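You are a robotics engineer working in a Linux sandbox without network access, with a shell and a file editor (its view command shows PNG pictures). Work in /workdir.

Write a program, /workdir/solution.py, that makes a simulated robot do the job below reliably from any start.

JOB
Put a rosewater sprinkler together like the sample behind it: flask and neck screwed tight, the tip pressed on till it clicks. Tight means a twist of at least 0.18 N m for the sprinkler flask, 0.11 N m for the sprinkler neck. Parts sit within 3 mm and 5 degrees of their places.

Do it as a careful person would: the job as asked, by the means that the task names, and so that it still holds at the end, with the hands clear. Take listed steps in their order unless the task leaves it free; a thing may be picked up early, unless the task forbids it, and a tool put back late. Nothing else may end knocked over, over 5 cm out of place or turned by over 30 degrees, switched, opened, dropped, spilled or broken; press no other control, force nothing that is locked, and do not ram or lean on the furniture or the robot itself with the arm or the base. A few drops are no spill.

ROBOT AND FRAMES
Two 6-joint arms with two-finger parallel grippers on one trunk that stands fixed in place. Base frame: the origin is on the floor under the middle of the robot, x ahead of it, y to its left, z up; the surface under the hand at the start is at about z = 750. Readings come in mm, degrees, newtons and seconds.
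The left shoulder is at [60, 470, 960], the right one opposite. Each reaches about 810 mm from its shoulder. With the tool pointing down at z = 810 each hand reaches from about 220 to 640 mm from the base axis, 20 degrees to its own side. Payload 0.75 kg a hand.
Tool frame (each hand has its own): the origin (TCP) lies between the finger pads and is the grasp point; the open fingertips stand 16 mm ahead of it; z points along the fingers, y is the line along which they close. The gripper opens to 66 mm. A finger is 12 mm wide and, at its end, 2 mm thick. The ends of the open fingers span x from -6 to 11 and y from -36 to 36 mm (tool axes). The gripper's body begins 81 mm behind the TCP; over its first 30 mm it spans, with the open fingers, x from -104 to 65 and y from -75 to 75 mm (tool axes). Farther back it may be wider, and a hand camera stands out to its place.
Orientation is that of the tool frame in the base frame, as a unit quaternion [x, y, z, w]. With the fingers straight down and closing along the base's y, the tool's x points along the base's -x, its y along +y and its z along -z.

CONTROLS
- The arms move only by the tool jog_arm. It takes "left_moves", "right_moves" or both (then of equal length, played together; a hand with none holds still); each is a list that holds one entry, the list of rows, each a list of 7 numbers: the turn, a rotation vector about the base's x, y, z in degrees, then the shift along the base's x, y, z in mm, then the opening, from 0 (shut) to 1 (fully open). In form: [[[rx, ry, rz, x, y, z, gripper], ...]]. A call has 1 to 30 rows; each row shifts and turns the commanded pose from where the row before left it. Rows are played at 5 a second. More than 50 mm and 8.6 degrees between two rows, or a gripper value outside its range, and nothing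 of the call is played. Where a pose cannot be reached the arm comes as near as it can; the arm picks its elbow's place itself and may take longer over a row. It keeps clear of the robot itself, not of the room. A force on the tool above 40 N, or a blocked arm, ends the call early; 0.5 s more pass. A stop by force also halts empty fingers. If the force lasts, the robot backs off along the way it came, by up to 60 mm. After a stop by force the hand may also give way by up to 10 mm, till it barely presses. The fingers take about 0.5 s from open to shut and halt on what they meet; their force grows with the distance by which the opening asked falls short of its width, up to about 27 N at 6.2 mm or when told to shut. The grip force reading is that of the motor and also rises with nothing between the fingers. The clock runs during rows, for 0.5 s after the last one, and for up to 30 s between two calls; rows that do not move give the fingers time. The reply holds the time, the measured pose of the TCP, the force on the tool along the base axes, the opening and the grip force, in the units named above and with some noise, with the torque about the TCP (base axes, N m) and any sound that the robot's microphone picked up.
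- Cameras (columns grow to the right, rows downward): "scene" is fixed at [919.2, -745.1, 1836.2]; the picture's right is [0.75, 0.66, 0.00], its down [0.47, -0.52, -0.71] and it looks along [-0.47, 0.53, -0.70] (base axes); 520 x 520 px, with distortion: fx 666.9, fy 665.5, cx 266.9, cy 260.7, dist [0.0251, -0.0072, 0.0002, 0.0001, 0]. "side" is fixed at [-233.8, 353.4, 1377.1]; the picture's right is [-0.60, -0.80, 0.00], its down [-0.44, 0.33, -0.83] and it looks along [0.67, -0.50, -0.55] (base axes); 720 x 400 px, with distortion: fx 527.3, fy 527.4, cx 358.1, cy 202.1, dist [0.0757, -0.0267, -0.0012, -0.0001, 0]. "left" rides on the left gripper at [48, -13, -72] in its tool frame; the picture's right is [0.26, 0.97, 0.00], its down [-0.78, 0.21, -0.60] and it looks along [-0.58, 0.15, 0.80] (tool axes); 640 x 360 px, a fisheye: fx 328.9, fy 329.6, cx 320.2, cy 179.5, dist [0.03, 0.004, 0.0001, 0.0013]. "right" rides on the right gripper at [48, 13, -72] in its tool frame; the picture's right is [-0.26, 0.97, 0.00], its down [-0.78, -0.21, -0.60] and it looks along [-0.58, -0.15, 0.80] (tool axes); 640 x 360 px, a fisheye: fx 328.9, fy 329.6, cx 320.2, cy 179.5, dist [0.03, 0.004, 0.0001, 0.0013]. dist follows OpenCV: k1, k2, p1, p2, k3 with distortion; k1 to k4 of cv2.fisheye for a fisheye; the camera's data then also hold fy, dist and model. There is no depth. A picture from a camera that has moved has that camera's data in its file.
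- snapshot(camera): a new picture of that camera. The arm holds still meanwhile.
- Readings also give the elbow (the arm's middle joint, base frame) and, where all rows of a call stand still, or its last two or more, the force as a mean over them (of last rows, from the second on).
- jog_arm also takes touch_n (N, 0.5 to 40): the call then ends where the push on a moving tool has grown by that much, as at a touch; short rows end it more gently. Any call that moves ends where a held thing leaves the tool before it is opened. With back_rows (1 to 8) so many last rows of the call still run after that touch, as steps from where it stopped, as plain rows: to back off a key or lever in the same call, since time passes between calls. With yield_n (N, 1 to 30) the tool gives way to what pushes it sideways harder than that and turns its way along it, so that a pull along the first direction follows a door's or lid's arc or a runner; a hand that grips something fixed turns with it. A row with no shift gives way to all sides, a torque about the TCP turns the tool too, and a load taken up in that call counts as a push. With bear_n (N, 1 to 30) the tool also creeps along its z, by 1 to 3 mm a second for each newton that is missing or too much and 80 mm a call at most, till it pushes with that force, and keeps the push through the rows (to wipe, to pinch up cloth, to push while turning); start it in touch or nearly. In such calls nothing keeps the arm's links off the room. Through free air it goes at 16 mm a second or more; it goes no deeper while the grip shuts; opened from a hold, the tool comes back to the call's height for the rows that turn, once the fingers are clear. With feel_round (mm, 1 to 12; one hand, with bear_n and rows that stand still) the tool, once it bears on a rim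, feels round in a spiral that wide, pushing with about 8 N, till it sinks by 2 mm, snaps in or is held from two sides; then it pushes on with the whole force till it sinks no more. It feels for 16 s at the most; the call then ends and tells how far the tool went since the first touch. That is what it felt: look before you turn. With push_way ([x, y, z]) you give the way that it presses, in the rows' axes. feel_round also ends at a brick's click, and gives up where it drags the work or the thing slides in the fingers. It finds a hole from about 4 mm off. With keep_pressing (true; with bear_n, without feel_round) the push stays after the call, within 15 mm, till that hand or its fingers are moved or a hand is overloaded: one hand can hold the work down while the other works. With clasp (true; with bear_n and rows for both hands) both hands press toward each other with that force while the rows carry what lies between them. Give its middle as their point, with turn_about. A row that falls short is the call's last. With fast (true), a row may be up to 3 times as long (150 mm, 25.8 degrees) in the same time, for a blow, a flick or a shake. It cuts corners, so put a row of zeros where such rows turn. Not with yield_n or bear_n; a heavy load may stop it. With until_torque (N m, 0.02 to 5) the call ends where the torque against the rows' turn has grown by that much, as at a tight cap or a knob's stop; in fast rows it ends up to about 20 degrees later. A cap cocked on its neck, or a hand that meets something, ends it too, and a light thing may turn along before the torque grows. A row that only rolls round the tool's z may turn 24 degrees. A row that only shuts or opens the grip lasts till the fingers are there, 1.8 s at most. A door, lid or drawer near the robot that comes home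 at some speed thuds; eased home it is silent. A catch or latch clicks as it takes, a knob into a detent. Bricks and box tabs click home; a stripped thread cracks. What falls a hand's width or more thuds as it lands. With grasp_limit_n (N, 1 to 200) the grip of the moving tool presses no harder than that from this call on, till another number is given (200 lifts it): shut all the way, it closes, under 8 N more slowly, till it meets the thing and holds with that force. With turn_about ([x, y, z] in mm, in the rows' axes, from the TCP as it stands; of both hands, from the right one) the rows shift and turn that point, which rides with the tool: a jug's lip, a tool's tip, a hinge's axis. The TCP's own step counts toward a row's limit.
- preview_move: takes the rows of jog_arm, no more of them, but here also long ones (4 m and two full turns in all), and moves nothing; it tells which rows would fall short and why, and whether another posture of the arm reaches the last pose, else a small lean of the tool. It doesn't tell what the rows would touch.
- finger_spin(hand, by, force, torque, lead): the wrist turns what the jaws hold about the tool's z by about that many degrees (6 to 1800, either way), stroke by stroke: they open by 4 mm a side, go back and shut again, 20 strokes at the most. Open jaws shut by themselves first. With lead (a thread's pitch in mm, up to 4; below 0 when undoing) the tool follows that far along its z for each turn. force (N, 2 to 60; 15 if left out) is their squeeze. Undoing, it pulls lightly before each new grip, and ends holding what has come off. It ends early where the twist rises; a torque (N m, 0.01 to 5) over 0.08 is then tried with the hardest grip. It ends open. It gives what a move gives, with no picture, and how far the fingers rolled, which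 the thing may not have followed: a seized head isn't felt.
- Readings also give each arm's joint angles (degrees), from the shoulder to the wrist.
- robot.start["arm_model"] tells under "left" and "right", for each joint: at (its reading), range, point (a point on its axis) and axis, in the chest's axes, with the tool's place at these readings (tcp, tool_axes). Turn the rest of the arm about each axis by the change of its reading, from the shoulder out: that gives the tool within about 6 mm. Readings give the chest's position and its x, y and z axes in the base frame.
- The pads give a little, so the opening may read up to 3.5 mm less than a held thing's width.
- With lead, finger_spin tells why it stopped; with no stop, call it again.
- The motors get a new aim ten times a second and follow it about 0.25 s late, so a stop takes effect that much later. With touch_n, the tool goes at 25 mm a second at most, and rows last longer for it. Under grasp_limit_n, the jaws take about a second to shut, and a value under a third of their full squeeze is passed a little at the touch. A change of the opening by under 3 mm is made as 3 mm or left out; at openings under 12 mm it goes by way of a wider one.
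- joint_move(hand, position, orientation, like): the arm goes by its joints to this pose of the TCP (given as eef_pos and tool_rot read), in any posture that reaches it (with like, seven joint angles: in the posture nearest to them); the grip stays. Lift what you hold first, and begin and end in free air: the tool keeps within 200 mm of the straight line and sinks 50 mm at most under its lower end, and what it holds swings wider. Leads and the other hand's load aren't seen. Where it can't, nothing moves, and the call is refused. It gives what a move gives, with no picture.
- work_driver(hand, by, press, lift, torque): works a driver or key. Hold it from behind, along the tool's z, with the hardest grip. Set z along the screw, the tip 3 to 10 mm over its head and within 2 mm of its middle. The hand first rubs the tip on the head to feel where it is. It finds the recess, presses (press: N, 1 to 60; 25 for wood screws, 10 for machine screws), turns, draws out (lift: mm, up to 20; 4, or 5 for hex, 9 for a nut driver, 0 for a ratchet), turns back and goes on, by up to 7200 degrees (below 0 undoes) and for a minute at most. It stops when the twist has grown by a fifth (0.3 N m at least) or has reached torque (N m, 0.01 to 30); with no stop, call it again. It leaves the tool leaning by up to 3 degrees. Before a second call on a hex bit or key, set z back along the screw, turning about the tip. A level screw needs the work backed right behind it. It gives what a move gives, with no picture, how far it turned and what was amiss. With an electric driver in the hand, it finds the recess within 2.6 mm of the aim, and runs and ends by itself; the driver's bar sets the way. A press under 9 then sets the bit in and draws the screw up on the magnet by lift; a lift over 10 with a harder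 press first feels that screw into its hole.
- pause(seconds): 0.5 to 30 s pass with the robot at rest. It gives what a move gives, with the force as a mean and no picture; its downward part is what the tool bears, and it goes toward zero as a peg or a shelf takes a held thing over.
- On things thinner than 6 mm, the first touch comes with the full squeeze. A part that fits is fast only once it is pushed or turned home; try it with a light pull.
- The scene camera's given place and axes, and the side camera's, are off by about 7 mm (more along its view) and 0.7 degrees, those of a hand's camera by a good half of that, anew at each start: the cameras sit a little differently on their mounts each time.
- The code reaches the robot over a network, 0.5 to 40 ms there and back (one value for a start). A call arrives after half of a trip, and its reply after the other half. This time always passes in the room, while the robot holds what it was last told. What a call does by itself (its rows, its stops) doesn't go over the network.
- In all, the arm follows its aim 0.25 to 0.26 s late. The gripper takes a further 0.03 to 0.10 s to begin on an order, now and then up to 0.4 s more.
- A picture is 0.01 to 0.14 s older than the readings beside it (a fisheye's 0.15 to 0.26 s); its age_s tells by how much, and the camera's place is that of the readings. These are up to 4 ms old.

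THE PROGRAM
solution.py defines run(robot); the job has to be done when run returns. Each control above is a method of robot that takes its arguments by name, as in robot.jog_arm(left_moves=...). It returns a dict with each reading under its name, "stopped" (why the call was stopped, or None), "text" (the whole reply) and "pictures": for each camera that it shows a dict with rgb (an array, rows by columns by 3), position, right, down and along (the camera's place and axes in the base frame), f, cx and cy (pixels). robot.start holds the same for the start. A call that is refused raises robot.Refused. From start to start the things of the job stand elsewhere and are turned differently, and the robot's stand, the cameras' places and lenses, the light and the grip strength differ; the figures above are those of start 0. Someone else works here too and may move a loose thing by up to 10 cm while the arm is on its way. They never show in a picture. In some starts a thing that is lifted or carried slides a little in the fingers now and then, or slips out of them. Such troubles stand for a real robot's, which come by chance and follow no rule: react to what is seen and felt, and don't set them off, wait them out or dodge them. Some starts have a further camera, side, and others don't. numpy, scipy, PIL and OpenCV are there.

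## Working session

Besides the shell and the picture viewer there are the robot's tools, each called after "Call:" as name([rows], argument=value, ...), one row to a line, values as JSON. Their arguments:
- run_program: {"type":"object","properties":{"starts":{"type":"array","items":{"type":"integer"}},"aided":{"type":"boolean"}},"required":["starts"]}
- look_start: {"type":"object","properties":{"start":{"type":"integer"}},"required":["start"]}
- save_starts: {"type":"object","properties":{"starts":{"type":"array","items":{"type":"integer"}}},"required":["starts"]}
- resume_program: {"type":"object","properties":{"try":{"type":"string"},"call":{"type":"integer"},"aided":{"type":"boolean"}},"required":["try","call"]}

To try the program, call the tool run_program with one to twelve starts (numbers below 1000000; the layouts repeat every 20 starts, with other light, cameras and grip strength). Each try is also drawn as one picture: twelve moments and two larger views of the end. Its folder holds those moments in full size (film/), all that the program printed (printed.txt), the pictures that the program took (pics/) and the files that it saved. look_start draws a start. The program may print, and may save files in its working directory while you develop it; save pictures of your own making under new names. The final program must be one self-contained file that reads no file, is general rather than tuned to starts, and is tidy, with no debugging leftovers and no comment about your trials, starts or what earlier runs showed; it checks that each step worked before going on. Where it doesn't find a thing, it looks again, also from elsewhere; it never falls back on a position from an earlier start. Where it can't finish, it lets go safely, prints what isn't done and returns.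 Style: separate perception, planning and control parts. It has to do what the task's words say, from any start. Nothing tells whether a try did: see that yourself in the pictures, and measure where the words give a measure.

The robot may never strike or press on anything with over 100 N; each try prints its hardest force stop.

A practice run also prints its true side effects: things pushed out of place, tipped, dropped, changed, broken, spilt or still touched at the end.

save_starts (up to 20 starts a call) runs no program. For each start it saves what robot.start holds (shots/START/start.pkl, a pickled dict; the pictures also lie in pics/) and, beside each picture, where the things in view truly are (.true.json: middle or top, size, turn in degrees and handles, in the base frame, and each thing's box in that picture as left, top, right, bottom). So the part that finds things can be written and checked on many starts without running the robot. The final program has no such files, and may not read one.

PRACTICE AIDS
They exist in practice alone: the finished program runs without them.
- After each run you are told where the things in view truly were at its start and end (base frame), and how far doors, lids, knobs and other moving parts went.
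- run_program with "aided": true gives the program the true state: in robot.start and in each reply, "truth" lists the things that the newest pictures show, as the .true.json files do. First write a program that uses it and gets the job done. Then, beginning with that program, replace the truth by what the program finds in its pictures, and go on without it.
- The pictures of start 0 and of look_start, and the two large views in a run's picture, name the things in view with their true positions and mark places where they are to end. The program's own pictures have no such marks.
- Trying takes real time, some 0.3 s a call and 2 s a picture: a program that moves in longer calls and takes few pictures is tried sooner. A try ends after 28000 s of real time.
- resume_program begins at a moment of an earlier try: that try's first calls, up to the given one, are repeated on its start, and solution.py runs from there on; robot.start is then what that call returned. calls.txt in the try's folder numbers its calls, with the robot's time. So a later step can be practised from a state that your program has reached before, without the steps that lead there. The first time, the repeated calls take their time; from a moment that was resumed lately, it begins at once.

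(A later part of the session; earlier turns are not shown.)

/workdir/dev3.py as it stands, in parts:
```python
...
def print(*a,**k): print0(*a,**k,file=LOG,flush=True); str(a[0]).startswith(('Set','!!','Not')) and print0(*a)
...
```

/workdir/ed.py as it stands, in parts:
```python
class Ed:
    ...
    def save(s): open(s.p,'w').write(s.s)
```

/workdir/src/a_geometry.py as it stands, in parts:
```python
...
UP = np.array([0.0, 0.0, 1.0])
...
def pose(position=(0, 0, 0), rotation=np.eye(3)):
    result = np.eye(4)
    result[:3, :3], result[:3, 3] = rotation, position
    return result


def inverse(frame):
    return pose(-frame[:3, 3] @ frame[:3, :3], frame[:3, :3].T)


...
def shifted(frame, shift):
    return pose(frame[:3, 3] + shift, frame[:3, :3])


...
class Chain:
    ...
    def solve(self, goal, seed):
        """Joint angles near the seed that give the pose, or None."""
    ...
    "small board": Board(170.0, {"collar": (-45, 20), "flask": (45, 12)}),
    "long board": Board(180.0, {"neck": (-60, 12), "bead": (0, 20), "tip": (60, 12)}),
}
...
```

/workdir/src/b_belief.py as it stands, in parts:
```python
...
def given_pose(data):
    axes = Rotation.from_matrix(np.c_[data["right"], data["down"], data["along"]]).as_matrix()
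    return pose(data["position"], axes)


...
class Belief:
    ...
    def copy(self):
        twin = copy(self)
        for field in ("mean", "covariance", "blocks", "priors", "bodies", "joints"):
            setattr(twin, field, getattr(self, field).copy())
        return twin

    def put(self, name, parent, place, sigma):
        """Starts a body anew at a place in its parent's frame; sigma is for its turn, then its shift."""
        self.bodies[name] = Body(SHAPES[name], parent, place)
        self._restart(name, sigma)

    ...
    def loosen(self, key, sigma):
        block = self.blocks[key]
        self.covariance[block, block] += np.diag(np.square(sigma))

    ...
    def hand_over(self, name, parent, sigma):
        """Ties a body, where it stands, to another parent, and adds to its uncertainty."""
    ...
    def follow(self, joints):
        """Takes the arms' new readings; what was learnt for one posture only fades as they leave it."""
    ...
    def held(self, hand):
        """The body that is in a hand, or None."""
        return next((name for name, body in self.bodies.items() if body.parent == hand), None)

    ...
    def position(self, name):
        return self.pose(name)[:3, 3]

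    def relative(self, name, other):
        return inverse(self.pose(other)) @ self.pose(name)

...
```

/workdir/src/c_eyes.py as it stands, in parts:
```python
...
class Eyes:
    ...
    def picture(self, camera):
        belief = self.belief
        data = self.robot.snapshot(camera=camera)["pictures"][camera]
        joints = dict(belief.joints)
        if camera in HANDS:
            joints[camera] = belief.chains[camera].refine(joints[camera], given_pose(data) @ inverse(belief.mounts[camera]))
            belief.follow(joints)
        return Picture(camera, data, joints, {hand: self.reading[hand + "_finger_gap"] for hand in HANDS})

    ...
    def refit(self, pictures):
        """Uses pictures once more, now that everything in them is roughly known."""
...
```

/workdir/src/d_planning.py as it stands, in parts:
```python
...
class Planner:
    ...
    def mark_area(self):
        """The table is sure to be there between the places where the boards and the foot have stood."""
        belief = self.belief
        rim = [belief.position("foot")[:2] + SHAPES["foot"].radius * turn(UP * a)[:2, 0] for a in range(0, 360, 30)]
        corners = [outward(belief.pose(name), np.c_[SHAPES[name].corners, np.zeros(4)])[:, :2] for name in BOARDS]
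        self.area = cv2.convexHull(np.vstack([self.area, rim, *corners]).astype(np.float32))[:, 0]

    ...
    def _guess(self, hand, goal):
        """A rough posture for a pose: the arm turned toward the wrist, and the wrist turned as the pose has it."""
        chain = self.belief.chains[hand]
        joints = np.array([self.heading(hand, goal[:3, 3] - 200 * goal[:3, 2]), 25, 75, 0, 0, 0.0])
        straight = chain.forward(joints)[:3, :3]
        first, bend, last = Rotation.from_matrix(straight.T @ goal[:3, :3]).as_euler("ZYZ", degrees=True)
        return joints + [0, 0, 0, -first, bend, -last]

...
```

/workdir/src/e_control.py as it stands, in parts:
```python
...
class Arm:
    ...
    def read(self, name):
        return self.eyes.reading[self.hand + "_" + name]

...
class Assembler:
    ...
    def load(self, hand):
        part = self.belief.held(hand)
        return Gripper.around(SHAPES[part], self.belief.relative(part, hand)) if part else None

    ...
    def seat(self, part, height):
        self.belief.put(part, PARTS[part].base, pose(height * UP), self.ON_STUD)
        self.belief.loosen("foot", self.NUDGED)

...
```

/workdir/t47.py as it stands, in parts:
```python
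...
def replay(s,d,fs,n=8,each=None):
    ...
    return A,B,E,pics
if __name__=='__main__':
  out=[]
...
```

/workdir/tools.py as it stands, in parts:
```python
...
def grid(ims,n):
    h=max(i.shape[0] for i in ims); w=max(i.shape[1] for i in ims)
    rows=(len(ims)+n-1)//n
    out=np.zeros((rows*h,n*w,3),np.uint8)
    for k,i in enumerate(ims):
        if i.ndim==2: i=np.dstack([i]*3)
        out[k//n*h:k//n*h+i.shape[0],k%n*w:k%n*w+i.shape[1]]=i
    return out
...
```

View /workdir/runs/066_start70/film.png

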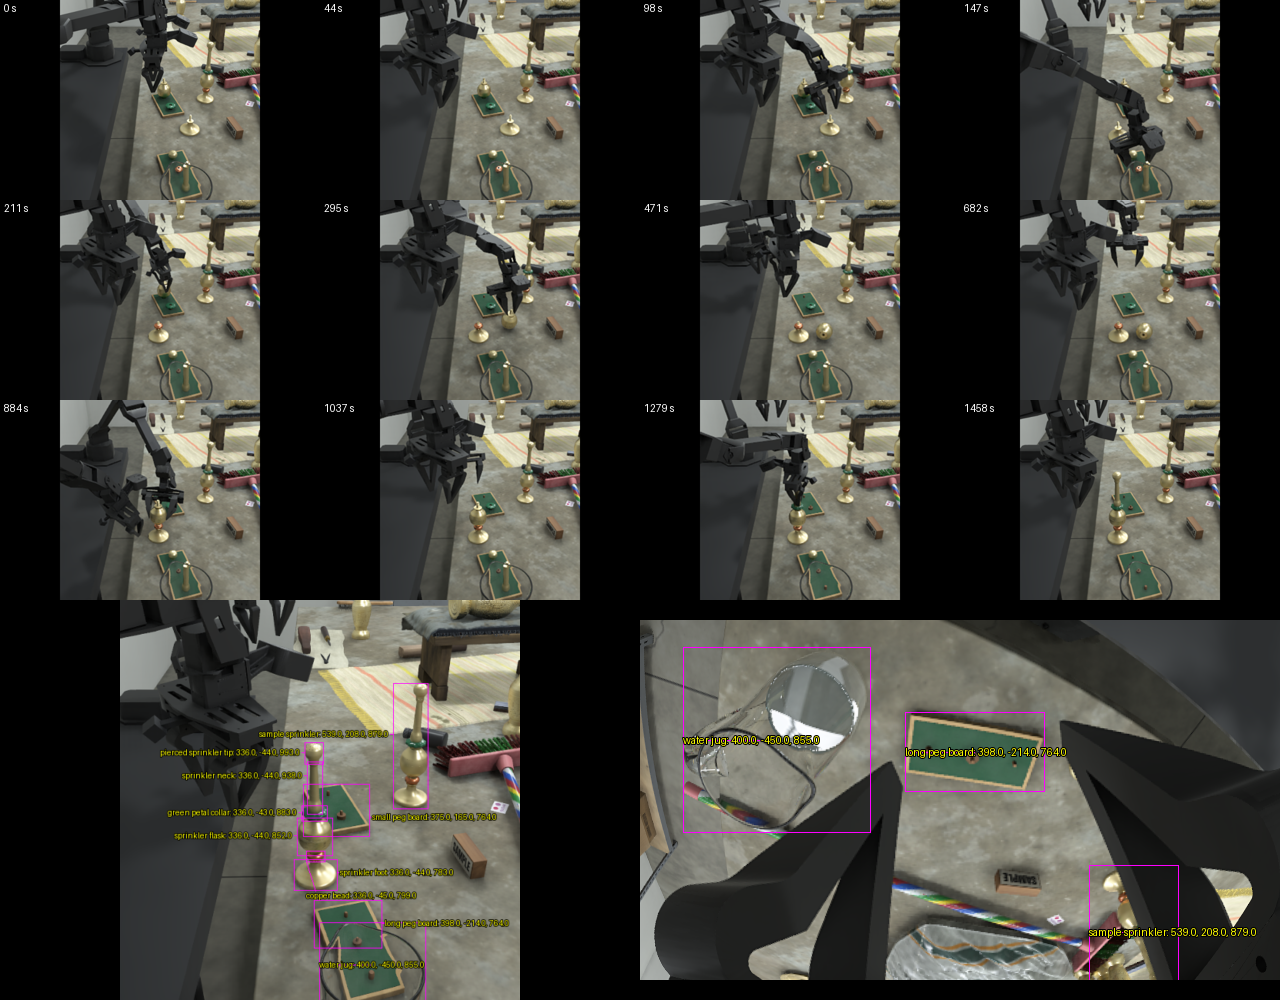

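```bash
cd /workdir && cat > t50.py <<'EOF'
# camera places of an unaided run, with the calls between them
import sys,json,glob,numpy as np
d='/workdir/runs/'+sys.argv[1]; a,b=int(sys.argv[2]),int(sys.argv[3])
fs=sorted((f for f in glob.glob(d+'/pics/*.png') if '/000' not in f),key=lambda f:int(f.split('/')[-1].split('_')[0]))
calls=[l.split() for l in open(d+'/calls.txt')]; snaps=[c for c in calls if c[3]=='snapshot']
for c,f in zip(snaps,fs):
    if a<=int(c[0])<=b:
        j=json.load(open(f[:-3]+'json')); cam=f[:-4].split('_')[-1]; s=-1 if cam=='left' else 1
        M=np.array([[-.26*s,.97,0],[-.78,-.21*s,-.6],[-.58,-.15*s,.8]]).T; R=np.array([j['right'],j['down'],j['along']]).T@M.T
        print('#'+c[0],c[1]+'s',f.split('/')[-1][:-4],'tcp',(j['position']-R@[48,13*s,-72]).round(),'z',R[:,2].round(2),'x',R[:,0].round(1))
EOF
python t50.py 066_start70 85 330 | grep -v scene; grep -v "jog_arm$\|snapshot$" runs/066_start70/calls.txt | head -20
```

```text
#85 185.1s 107_right tcp [341. -40. 813.] z [-0.01  0.19 -0.98] x [-0.6 -0.8 -0.2]
#86 186.2s 108_left tcp [219. 111. 907.] z [ 0.3  -0.28 -0.91] x [-0.7  0.6 -0.4]
#91 191.6s 114_right tcp [341. -40. 852.] z [-0.01  0.19 -0.98] x [-0.6 -0.8 -0.2]
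#92 191.9s 115_left tcp [219. 112. 907.] z [ 0.3  -0.28 -0.91] x [-0.7  0.6 -0.4]
#97 208.5s 121_left tcp [365. 213. 887.] z [ 0.19  0.09 -0.98] x [-0.9 -0.4 -0.2]
#99 211.0s 124_left tcp [364. 210. 824.] z [ 0.19  0.09 -0.98] x [-0.9 -0.4 -0.2]
#101 212.6s 126_left tcp [364. 211. 809.] z [ 0.19  0.08 -0.98] x [-0.9 -0.4 -0.2]
#107 218.0s 132_left tcp [364. 210. 801.] z [ 0.19  0.09 -0.98] x [-0.9 -0.4 -0.2]
#115 238.2s 142_left tcp [451.  17. 835.] z [ 0.05 -0.17 -0.98] x [-0.4  0.9 -0.2]
#122 252.3s 150_left tcp [454.  19. 836.] z [ 0.04 -0.17 -0.98] x [-0.4  0.9 -0.2]
#129 262.4s 157_left tcp [453.  21. 835.] z [ 0.04 -0.17 -0.99] x [-0.4  0.9 -0.2]
#135 270.1s 164_left tcp [443.  24. 834.] z [ 0.03 -0.16 -0.99] x [-0.4  0.9 -0.2]
#141 277.5s 170_left tcp [448.  17. 835.] z [ 0.03 -0.16 -0.99] x [-0.4  0.9 -0.2]
#147 284.4s 177_left tcp [448.  18. 834.] z [ 0.03 -0.16 -0.99] x [-0.4  0.9 -0.2]
#157 314.7s 189_left tcp [ 321.  179. 1084.] z [ 0.08  0.02 -1.  ] x [-1.   0.2 -0.1]
#159 318.3s 191_left tcp [ 305.   62. 1069.] z [ 0.22 -0.08 -0.97] x [-0.9  0.3 -0.2]
#163 331.4s 196_right tcp [ 298. -185. 1046.] z [-0.06  0.02 -1.  ] x [-1.  -0.2  0.1]
#165 335.4s 198_right tcp [ 281.  -70. 1025.] z [ 0.11  0.07 -0.99] x [-0.9 -0.4 -0.1]
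#171 353.8s 205_right tcp [ 368. -282.  946.] z [ 0.02  0.29 -0.96] x [-0.2 -0.9 -0.3]
#173 360.7s 207_right tcp [ 318. -181.  947.] z [-0.05  0.02 -1.  ] x [-1.  -0.1  0. ]
#177 373.7s 212_left tcp [263. 144. 993.] z [ 0.33 -0.05 -0.94] x [-0.9  0.2 -0.3]
#180 381.9s 215_left tcp [387. 157. 981.] z [-0.03 -0.13 -0.99] x [-0.1  1.  -0.1]
#183 399.3s 219_left tcp [404.  -2. 923.] z [ 0.34  0.24 -0.91] x [-0.9 -0.3 -0.4]
#186 405.1s 222_left tcp [391.  45. 904.] z [ 0.42  0.03 -0.91] x [-0.9 -0.  -0.4]
#190 430.8s 227_left tcp [439.  -0. 864.] z [ 0.46 -0.21 -0.86] x [-0.8  0.4 -0.5]
#199 452.9s 237_left tcp [324.  40. 929.] z [ 0.3   0.01 -0.95] x [-0.9 -0.4 -0.3]
#201 454.7s 239_left tcp [343. -61. 827.] z [ 0.45  0.2  -0.87] x [-0.6 -0.7 -0.5]
#206 471.2s 245_right tcp [ 300. -185. 1044.] z [-0.06  0.02 -1.  ] x [-1.  -0.2  0.1]
#208 475.2s 247_right tcp [ 281.  -72. 1025.] z [ 0.1   0.07 -0.99] x [-0.9 -0.4 -0.1]
#216 498.4s 256_right tcp [ 368. -283.  946.] z [ 0.02  0.28 -0.96] x [-0.2 -0.9 -0.3]
#218 505.2s 258_right tcp [ 317. -180.  947.] z [-0.05  0.03 -1.  ] x [-1.  -0.1  0. ]
#221 511.7s 261_left tcp [127. 145. 867.] z [ 0.14 -0.36 -0.92] x [-1.   0.1 -0.2]
#224 520.6s 264_left tcp [245. 196. 882.] z [-0.19 -0.16 -0.97] x [-0.7  0.7  0. ]
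#228 539.2s 269_right tcp [ 438. -100.  885.] z [-0.05  0.28 -0.96] x [-0.  -1.  -0.3]
#230 544.2s 271_right tcp [394. -93. 893.] z [ 0.13  0.22 -0.97] x [-0.7 -0.7 -0.3]
#233 552.0s 274_right tcp [359. -28. 888.] z [ 0.18 -0.09 -0.98] x [-0.9  0.4 -0.2]
#240 597.5s 282_left tcp [315. 105. 778.] z [-0.21 -0.55 -0.81] x [-0.7 -0.5  0.5]
#252 619.6s 295_left tcp [ 323.  211. 1023.] z [-0.    0.1  -0.99] x [-1.   0.1  0. ]
#254 623.6s 297_left tcp [ 291.   76. 1020.] z [ 0.16 -0.03 -0.99] x [-0.9  0.3 -0.2]
#258 636.1s 301_right tcp [ 299. -184. 1043.] z [-0.06  0.02 -1.  ] x [-1.  -0.2  0.1]
#260 640.1s 303_right tcp [ 281.  -73. 1025.] z [ 0.1   0.07 -0.99] x [-0.9 -0.4 -0.1]
#264 654.8s 308_right tcp [ 368. -281.  947.] z [ 0.02  0.29 -0.96] x [-0.2 -0.9 -0.3]
#266 661.6s 310_right tcp [ 320. -181.  947.] z [-0.06  0.02 -1.  ] x [-1.  -0.1  0. ]
#270 674.1s 314_left tcp [246. 148. 942.] z [ 0.24 -0.03 -0.97] x [-0.9  0.2 -0.3]
#273 682.5s 318_left tcp [374. 161. 945.] z [-0.01  0.04 -1.  ] x [-0.1  1.   0. ]
#277 699.3s 322_right tcp [445. -99. 885.] z [-0.04  0.28 -0.96] x [-0.1 -1.  -0.3]
#279 704.3s 324_right tcp [402. -93. 889.] z [ 0.13  0.21 -0.97] x [-0.7 -0.7 -0.3]
#282 712.0s 327_right tcp [368. -27. 884.] z [ 0.17 -0.08 -0.98] x [-0.9  0.4 -0.2]
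#287 759.1s 333_left tcp [349. 126. 851.] z [ 0.22  0.13 -0.97] x [-0.9 -0.4 -0.3]
#289 765.9s 335_left tcp [386. 154. 840.] z [ 0.09 -0.21 -0.97] x [-0.4  0.9 -0.2]
#291 768.9s 337_left tcp [396. 152. 841.] z [-0.01 -0.24 -0.97] x [-0.1  1.  -0.2]
#293 775.5s 339_left tcp [396. 115. 866.] z [ 0.07  0.27 -0.96] x [0.2 0.9 0.3]
#297 808.9s 344_left tcp [428. -41. 849.] z [-0.12 -0.52 -0.85] x [-0.1 -0.8  0.5]
#299 810.9s 346_left tcp [428. -40. 804.] z [-0.12 -0.52 -0.85] x [-0.1 -0.8  0.5]
#301 812.5s 348_left tcp [428. -41. 789.] z [-0.12 -0.52 -0.84] x [-0.1 -0.8  0.5]
#305 816.3s 352_left tcp [428. -41. 782.] z [-0.12 -0.52 -0.84] x [-0.1 -0.8  0.5]
#308 821.8s 355_left tcp [426. -39. 807.] z [-0.13 -0.51 -0.85] x [-0.1 -0.9  0.5]
#314 848.7s 362_left tcp [337. -37. 883.] z [-0.2  -0.94 -0.26] x [-0.   0.3 -1. ]
#315 850.5s 363_right tcp [ 261. -138.  870.] z [ 0.3   0.26 -0.92] x [-0.7 -0.6 -0.4]
#317 852.3s 365_left tcp [337. -37. 870.] z [-0.21 -0.95 -0.24] x [-0.   0.2 -1. ]
#318 854.0s 366_right tcp [ 261. -138.  870.] z [ 0.3   0.26 -0.92] x [-0.7 -0.6 -0.4]
#320 856.0s 368_left tcp [337. -37. 862.] z [-0.21 -0.95 -0.24] x [-0.   0.2 -1. ]
#321 857.6s 369_right tcp [ 261. -138.  869.] z [ 0.3   0.26 -0.92] x [-0.7 -0.6 -0.4]
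#327 863.6s 375_left tcp [339. -37. 856.] z [-0.21 -0.95 -0.23] x [-0.   0.2 -1. ]
#328 865.4s 376_right tcp [ 260. -138.  869.] z [ 0.3   0.26 -0.92] x [-0.7 -0.6 -0.4]
#330 867.8s 378_left tcp [339. -38. 868.] z [-0.21 -0.95 -0.23] x [-0.   0.2 -1. ]
1 1.5 s joint_move
2 2.8 s joint_move
114 238.2 s joint_move
121 252.2 s joint_move
128 262.4 s joint_move
134 270.1 s joint_move
140 277.5 s joint_move
146 284.4 s joint_move
250 615.1 s joint_move
```

```bash
cd /workdir && sed -n 106,156p runs/066_start70/calls.txt | awk '{printf "%s:%s:%s ", $1,$2,substr($4,1,3)}'; python - <<'EOF'
import glob,cv2,tools
ims=[]
for n in ('132','142','150','177','189','282'):
    im=cv2.imread('runs/066_start70/pics/%s_left.png'%n)[...,::-1].copy(); cv2.putText(im,n,(8,28),0,1,(255,0,0),2); ims.append(cv2.resize(im,None,fx=.75,fy=.75,interpolation=cv2.INTER_AREA))
tools.save('a',tools.grid(ims,2))
EOF
```

```text
106:217.9:jog 107:218.0:sna 108:221.8:jog 109:223.8:jog 110:224.7:jog 111:226.2:jog 112:233.1:jog 113:237.4:jog 114:238.2:joi 115:238.2:sna 116:241.7:jog 117:247.4:jog 118:248.3:jog 119:249.7:jog 120:251.5:jog 121:252.2:joi 122:252.3:sna 123:255.9:jog 124:257.6:jog 125:258.5:jog 126:259.9:jog 127:261.6:jog 128:262.4:joi 129:262.4:sna 130:265.0:jog 131:265.9:jog 132:267.2:jog 133:269.3:jog 134:270.1:joi 135:270.1:sna 136:272.4:jog 137:273.4:jog 138:274.7:jog 139:276.7:jog 140:277.5:joi 141:277.5:sna 142:279.8:jog 143:280.7:jog 144:282.0:jog 145:283.6:jog 146:284.4:joi 147:284.4:sna 148:287.9:jog 149:293.7:jog 150:295.0:jog 151:296.5:jog 152:297.8:jog 153:299.9:jog 154:306.5:jog 155:310.4:jog 156:314.7:jog 
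```

View /workdir/v/a.png

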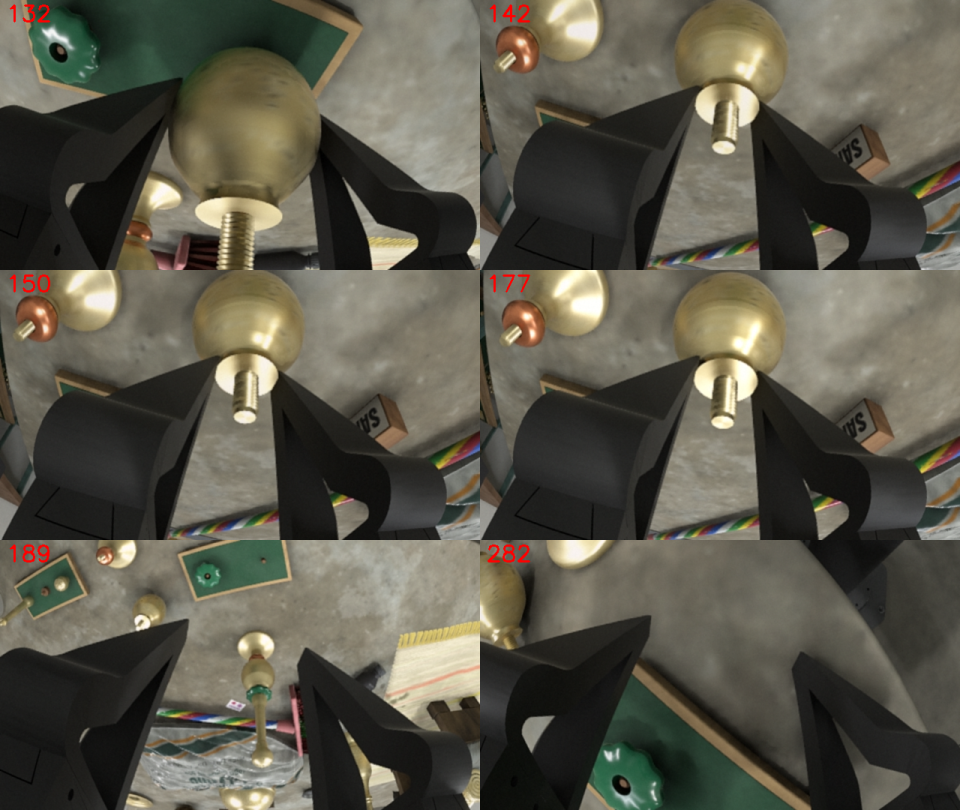

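```bash
cd /workdir && cat > t51.py <<'EOF'
from t47 import *
s=70; d='/workdir/runs/066_start70'; fs=sorted((f for f in glob.glob(d+'/pics/*.png') if '/000' not in f),key=lambda f:int(f.split('/')[-1].split('_')[0]))
A,B,E,pics=replay(s,d,fs); P=A.planner; E.refit(pics); P.mark_area()
def look(n,gap):
    f=next(f for f in fs if int(f.split('/')[-1].split('_')[0])==n); cam=f[:-4].split('_')[-1]
    dd=json.load(open(f[:-3]+'json')); dd['rgb']=cv2.imread(f)[...,::-1].copy()
    E.robot.snapshot=lambda camera:{'pictures':{camera:dd}}; E.reading={**E.reading,cam+'_finger_gap':gap}
    j=dict(B.joints); tool=given_pose(dd)@inverse(B.mounts[cam]); j[cam]=B.chains[cam].solve(tool,P._guess(cam,tool)); B.follow(j)
    E.moved.clear(); p=E.look(cam); h=B.held(cam)
    print(n,' '.join('%s:%.2f/%d'%(k[:4],*v) for k,v in p.fits.items() if v[1]>10),E.moved or '','err',B.mean[B.blocks['error',cam]].round(1),'mnt',B.mean[B.blocks['mount',cam]].round(1),'off',(B.pose(cam)-tool)[:3,3].round(),h and B.relative(h,cam)[:3,3].round())
    return p
off=B.position('long board')-[398,-214,750]
B.put('foot',None,pose([336,-44,750]+off),(.02,.02,.01,4,4,.1)); A.seat('bead',42.2)
for n in (121,124,126,132): look(n,66)
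B.hand_over('flask','left',A.IN_HAND)
if __name__=='__main__':
  for n in (142,150,157,164,170,177): B.loosen('flask',A.IN_HAND); look(n,23.)
  B.put('flask',None,shifted(B.pose('flask'),-45*UP),E.ASTRAY)
  for n in (189,191,196,198,205,207,212,215): look(n,66 if n in(196,198,205,207) else 49)
EOF
echo
```

```text
(no output)
```

Call:
save_starts(starts=[70,71])

```text
shots/70: start.pkl, pics/000_scene.true.json, pics/000_right.true.json, pics/000_left.true.json, pics/000_side.true.json
shots/71: start.pkl, pics/000_scene.true.json, pics/000_right.true.json, pics/000_left.true.json, pics/000_side.true.json
```

```bash
cd /workdir && export OMP_NUM_THREADS=1 && python t50.py 066_start70 1 30 | cut -c1-80 && python t51.py | cut -c1-260
```

```text
#4 7.3s 005_left tcp [ 303.  187. 1048.] z [-0.01 -0.   -1.  ] x [-1.   0.2  0. 
#6 16.0s 008_left tcp [ 282.   74. 1024.] z [ 0.15 -0.04 -0.99] x [-0.9  0.4 -0.
#10 30.4s 014_right tcp [ 302. -186. 1048.] z [-0.  0. -1.] x [-1.  -0.2 -0. ]
#12 36.7s 017_right tcp [ 279.  -71. 1025.] z [ 0.11  0.07 -0.99] x [-0.9 -0.4 -
#16 51.3s 023_right tcp [ 400. -271.  945.] z [ 0.02  0.28 -0.96] x [-0.3 -0.9 -
#18 58.2s 026_right tcp [ 356. -164.  947.] z [-0.05  0.03 -1.  ] x [-1.  -0.1  
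#21 66.2s 030_right tcp [ 341. -235.  887.] z [ 0.3  0.3 -0.9] x [-0.7 -0.6 -0.4
#24 79.1s 035_left tcp [280. 153. 943.] z [ 0.24 -0.02 -0.97] x [-1.   0.1 -0.2]
#27 87.5s 039_left tcp [409. 177. 944.] z [-0.01  0.03 -1.  ] x [-0.2  1.   0. ]
#28 90.0s 040_scene tcp [ 337. -709. 1332.] z [0.01 1.   0.09] x [-0.3 -0.1  1. 
121 smal:0.55/58 coll:0.29/17 flas:0.30/114 samp:0.25/156 fing:0.67/147  err [ 0.1  0.  -0.   0.7 -1.3 -4.1] mnt [-0.3 -0.2 -0.1 -0.6 -3.  -6.3] off [ 2. -4. -0.] None
124 smal:0.55/88 coll:0.16/61 flas:0.31/202 samp:0.29/129 fing:0.66/147  err [ 0.2  0.2 -0.2  0.7 -1.3 -4.2] mnt [-0.3 -0.2 -0.1 -0.6 -3.  -6.3] off [ 3. -4. -0.] None
126 smal:0.52/88 coll:0.18/76 flas:0.27/205 samp:0.27/125 fing:0.61/138  err [ 0.2  0.1 -0.1  0.7 -1.3 -4.2] mnt [-0.2 -0.2 -0.1 -0.6 -3.  -6.3] off [ 3. -4. -0.] None
132 smal:0.47/91 coll:0.15/93 flas:0.28/153 samp:0.28/81 fing:0.01/131  err [ 0.2  0.1 -0.1  0.7 -1.3 -4.2] mnt [-0.2 -0.2 -0.1 -0.6 -3.  -6.3] off [ 3. -4. -0.] None
142 flas:0.02/134 foot:0.33/87 bead:0.42/61  err [ 0.   0.1 -0.   0.7 -1.4 -4. ] mnt [-0.2 -0.2 -0.1 -0.6 -3.  -6.3] off [ 2. -5.  0.] [ 8.  0. 37.]
150 flas:0.01/137 foot:0.34/86 bead:0.41/56  err [-0.   0.1  0.   0.7 -1.4 -4. ] mnt [-0.2 -0.2 -0.1 -0.6 -3.  -6.3] off [ 1. -5.  0.] [ 8. -0. 37.]
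157 flas:0.01/146 foot:0.24/89 bead:0.43/56  err [-0.   0.1  0.   0.7 -1.4 -3.9] mnt [-0.2 -0.2 -0.1 -0.6 -3.  -6.3] off [ 2. -5.  0.] [ 8.  0. 37.]
164 flas:0.02/137 foot:0.33/101 bead:0.45/56  err [-0.   0.1  0.   0.7 -1.4 -3.9] mnt [-0.2 -0.2 -0.1 -0.6 -3.  -6.3] off [ 2. -5.  0.] [ 8.  0. 37.]
170 flas:0.02/143 foot:0.33/91 bead:0.42/63  err [-0.   0.1 -0.   0.7 -1.4 -3.9] mnt [-0.2 -0.2 -0.1 -0.6 -2.9 -6.3] off [ 1. -5. -0.] [ 8.  0. 37.]
177 flas:0.02/146 foot:0.34/91 bead:0.44/63  err [-0.   0.1 -0.   0.7 -1.4 -3.9] mnt [-0.2 -0.2 -0.1 -0.6 -3.  -6.3] off [ 1. -5.  0.] [ 8.  0. 37.]
189 smal:0.42/78 coll:0.25/31 flas:0.43/48 samp:0.31/175 foot:0.23/31 long:0.46/76 neck:0.44/33 bead:0.49/23 tip:0.39/24 fing:0.10/147  err [-0.1  0.   0.   0.7 -1.4 -3.8] mnt [-0.2 -0.2 -0.1 -0.6 -3.  -6.3] off [ 1. -6. -0.] None
191 smal:0.46/57 coll:0.29/32 flas:0.43/74 samp:0.28/123 foot:0.30/21 long:0.46/87 neck:0.42/46 bead:0.51/13 tip:0.36/24 fing:0.12/147  err [-0.1  0.   0.1  0.7 -1.4 -3.8] mnt [-0.2 -0.2 -0.1 -0.7 -3.  -6.2] off [-1. -6.  0.] None
196 smal:0.38/66 coll:0.28/21 foot:0.40/60 long:0.41/114 neck:0.35/57 bead:0.42/27 tip:0.31/26 fing:0.64/154  err [ 0.8 -0.2  0.4  3.1 -0.8 -0.1] mnt [-0.2 -0.4  0.2 -5.6 -2.6 -0.6] off [ 5. -3. -1.] None
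198 smal:0.38/69 coll:0.30/15 flas:0.47/74 samp:0.20/93 foot:0.41/52 long:0.36/113 neck:0.42/68 bead:0.53/32 tip:0.34/30 fing:0.63/154  err [ 0.8 -0.1  0.3  3.1 -0.7 -0.1] mnt [-0.2 -0.4  0.2 -5.5 -2.6 -0.6] off [4. 0. 1.] None
205 smal:0.39/77 coll:0.14/24 flas:0.38/72 samp:0.24/104 foot:0.28/70 long:0.42/109 neck:0.36/97 bead:0.46/28 tip:0.27/40 fing:0.58/154  err [ 0.8 -0.   0.2  3.2 -0.7 -0.1] mnt [-0.2 -0.3  0.2 -5.6 -2.5 -0.6] off [ 1. -4. -3.] None
207 smal:0.41/25 coll:0.12/22 foot:0.37/73 long:0.43/143 neck:0.39/16 bead:0.57/32 tip:0.41/37 fing:0.63/154  err [ 0.8 -0.   0.2  3.2 -0.7 -0.1] mnt [-0.2 -0.3  0.2 -5.6 -2.5 -0.6] off [ 4. -2. -1.] None
212 smal:0.39/119 coll:0.32/38 flas:0.46/35 samp:0.31/148 foot:0.27/54 long:0.36/88 neck:0.44/33 bead:0.59/25 tip:0.31/28 fing:0.13/147  err [-0.1 -0.   0.1  0.7 -1.4 -3.8] mnt [-0.2 -0.2 -0.  -0.7 -2.9 -6.2] off [-1. -5. -1.] None
215 smal:0.55/61 coll:0.33/42 flas:0.44/78 samp:0.29/146 foot:0.26/26 long:0.43/86 neck:0.37/46 tip:0.33/25 fing:0.10/147  err [-0.1 -0.   0.1  0.7 -1.4 -3.7] mnt [-0.2 -0.2 -0.  -0.7 -2.9 -6.2] off [ 1. -5. -0.] None
```

```bash
cd /workdir && python - <<'EOF'
import glob,re
for f in sorted(glob.glob('runs/0[3-6]*/dev.txt')):
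    L=open(f).read().split('\n'); part=None
    for i,l in enumerate(L):
        if l.startswith('== take'): part=l.split()[2]; stage='take'
        elif l.startswith('== '): stage=l.split()[1]
        if l.startswith('   !#') and 'held thing left' in l and not any('dropped' in x for x in L[i:i+4]):
            mv=next((x for x in L[i:i+25] if 'MOVED' in x and part in x),'')
            print(f.split('/')[1],part,stage,re.findall(r'row \d+',l),re.sub(r'\s+',' ',mv)[12:110])
EOF
python t50.py 066_start71 95 125 | cut -c1-70; sed -n 104,116p runs/066_start71/calls.txt | awk '{printf "%s:%s:%s ", $1,$2,substr($4,1,3)}'
```

```text
032_start0 collar put_on ['row 5'] 
033_start10 bead take ['row 7'] 
033_start5 flask put_on ['row 9'] 
034_start12 bead put_on ['row 14'] 
034_start12 bead put_on ['row 13'] 
034_start2 bead put_on ['row 5'] 
034_start5 flask survey ['row 18'] 
034_start9 bead survey ['row 20'] 
039_start15 bead take ['row 7'] 
039_start15 bead put_on ['row 14'] 
039_start16 bead put_on ['row 18'] 
039_start16 bead put_on ['row 1'] bead [364.0, 1.0, 769.0] [362.0, 1.0, 777.0] 310.0 92 hand [1. 7. 2.]
039_start16 bead take ['row 3'] bead [362.0, 1.0, 777.0] [344.0, 4.0, 765.0] -103.0 100 hand [ 2. 6. -6.]
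039_start5 collar put_on ['row 7'] 
040_start16 tip put_on ['row 8'] 
043_start21 bead take ['row 7'] 
043_start27 bead take ['row 1'] 
048_start34 bead take ['row 7'] 
056_start2 bead take ['row 7'] 
056_start5 collar take ['row 6'] 
056_start5 collar take ['row 7'] 
057_start10 None survey ['row 10'] 
057_start12 None survey ['row 10'] 
059_start9 None move_foot ['row 14'] 
060_start15 flask put_on ['row 13'] 
#95 210.4s 118_right tcp [362.  89. 847.] z [ 0.11  0.27 -0.96] x [-0.
#96 210.7s 119_left tcp [181. 233. 906.] z [ 0.46 -0.35 -0.81] x [-0.6
#103 237.1s 129_left tcp [399. 320. 882.] z [-0.    0.06 -1.  ] x [-0.
#105 239.4s 131_left tcp [398. 319. 820.] z [ 0.    0.04 -1.  ] x [-0.
#107 240.9s 133_left tcp [397. 318. 808.] z [ 0.01  0.04 -1.  ] x [-0.
#110 244.1s 136_left tcp [398. 318. 801.] z [ 0.01  0.04 -1.  ] x [-0.
#113 249.5s 140_left tcp [397. 318. 835.] z [ 0.01  0.04 -1.  ] x [-0.
#122 270.7s 150_left tcp [ 304.  183. 1045.] z [ 0.03  0.05 -1.  ] x [
#124 274.6s 152_left tcp [ 286.   69. 1026.] z [ 0.2  -0.04 -0.98] x [
104:239.4:jog 105:239.4:sna 106:240.9:jog 107:240.9:sna 108:242.5:jog 109:244.1:jog 110:244.1:sna 111:247.9:jog 112:249.5:jog 113:249.5:sna 114:254.6:jog 115:255.5:jog 116:257.0:jog 
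```

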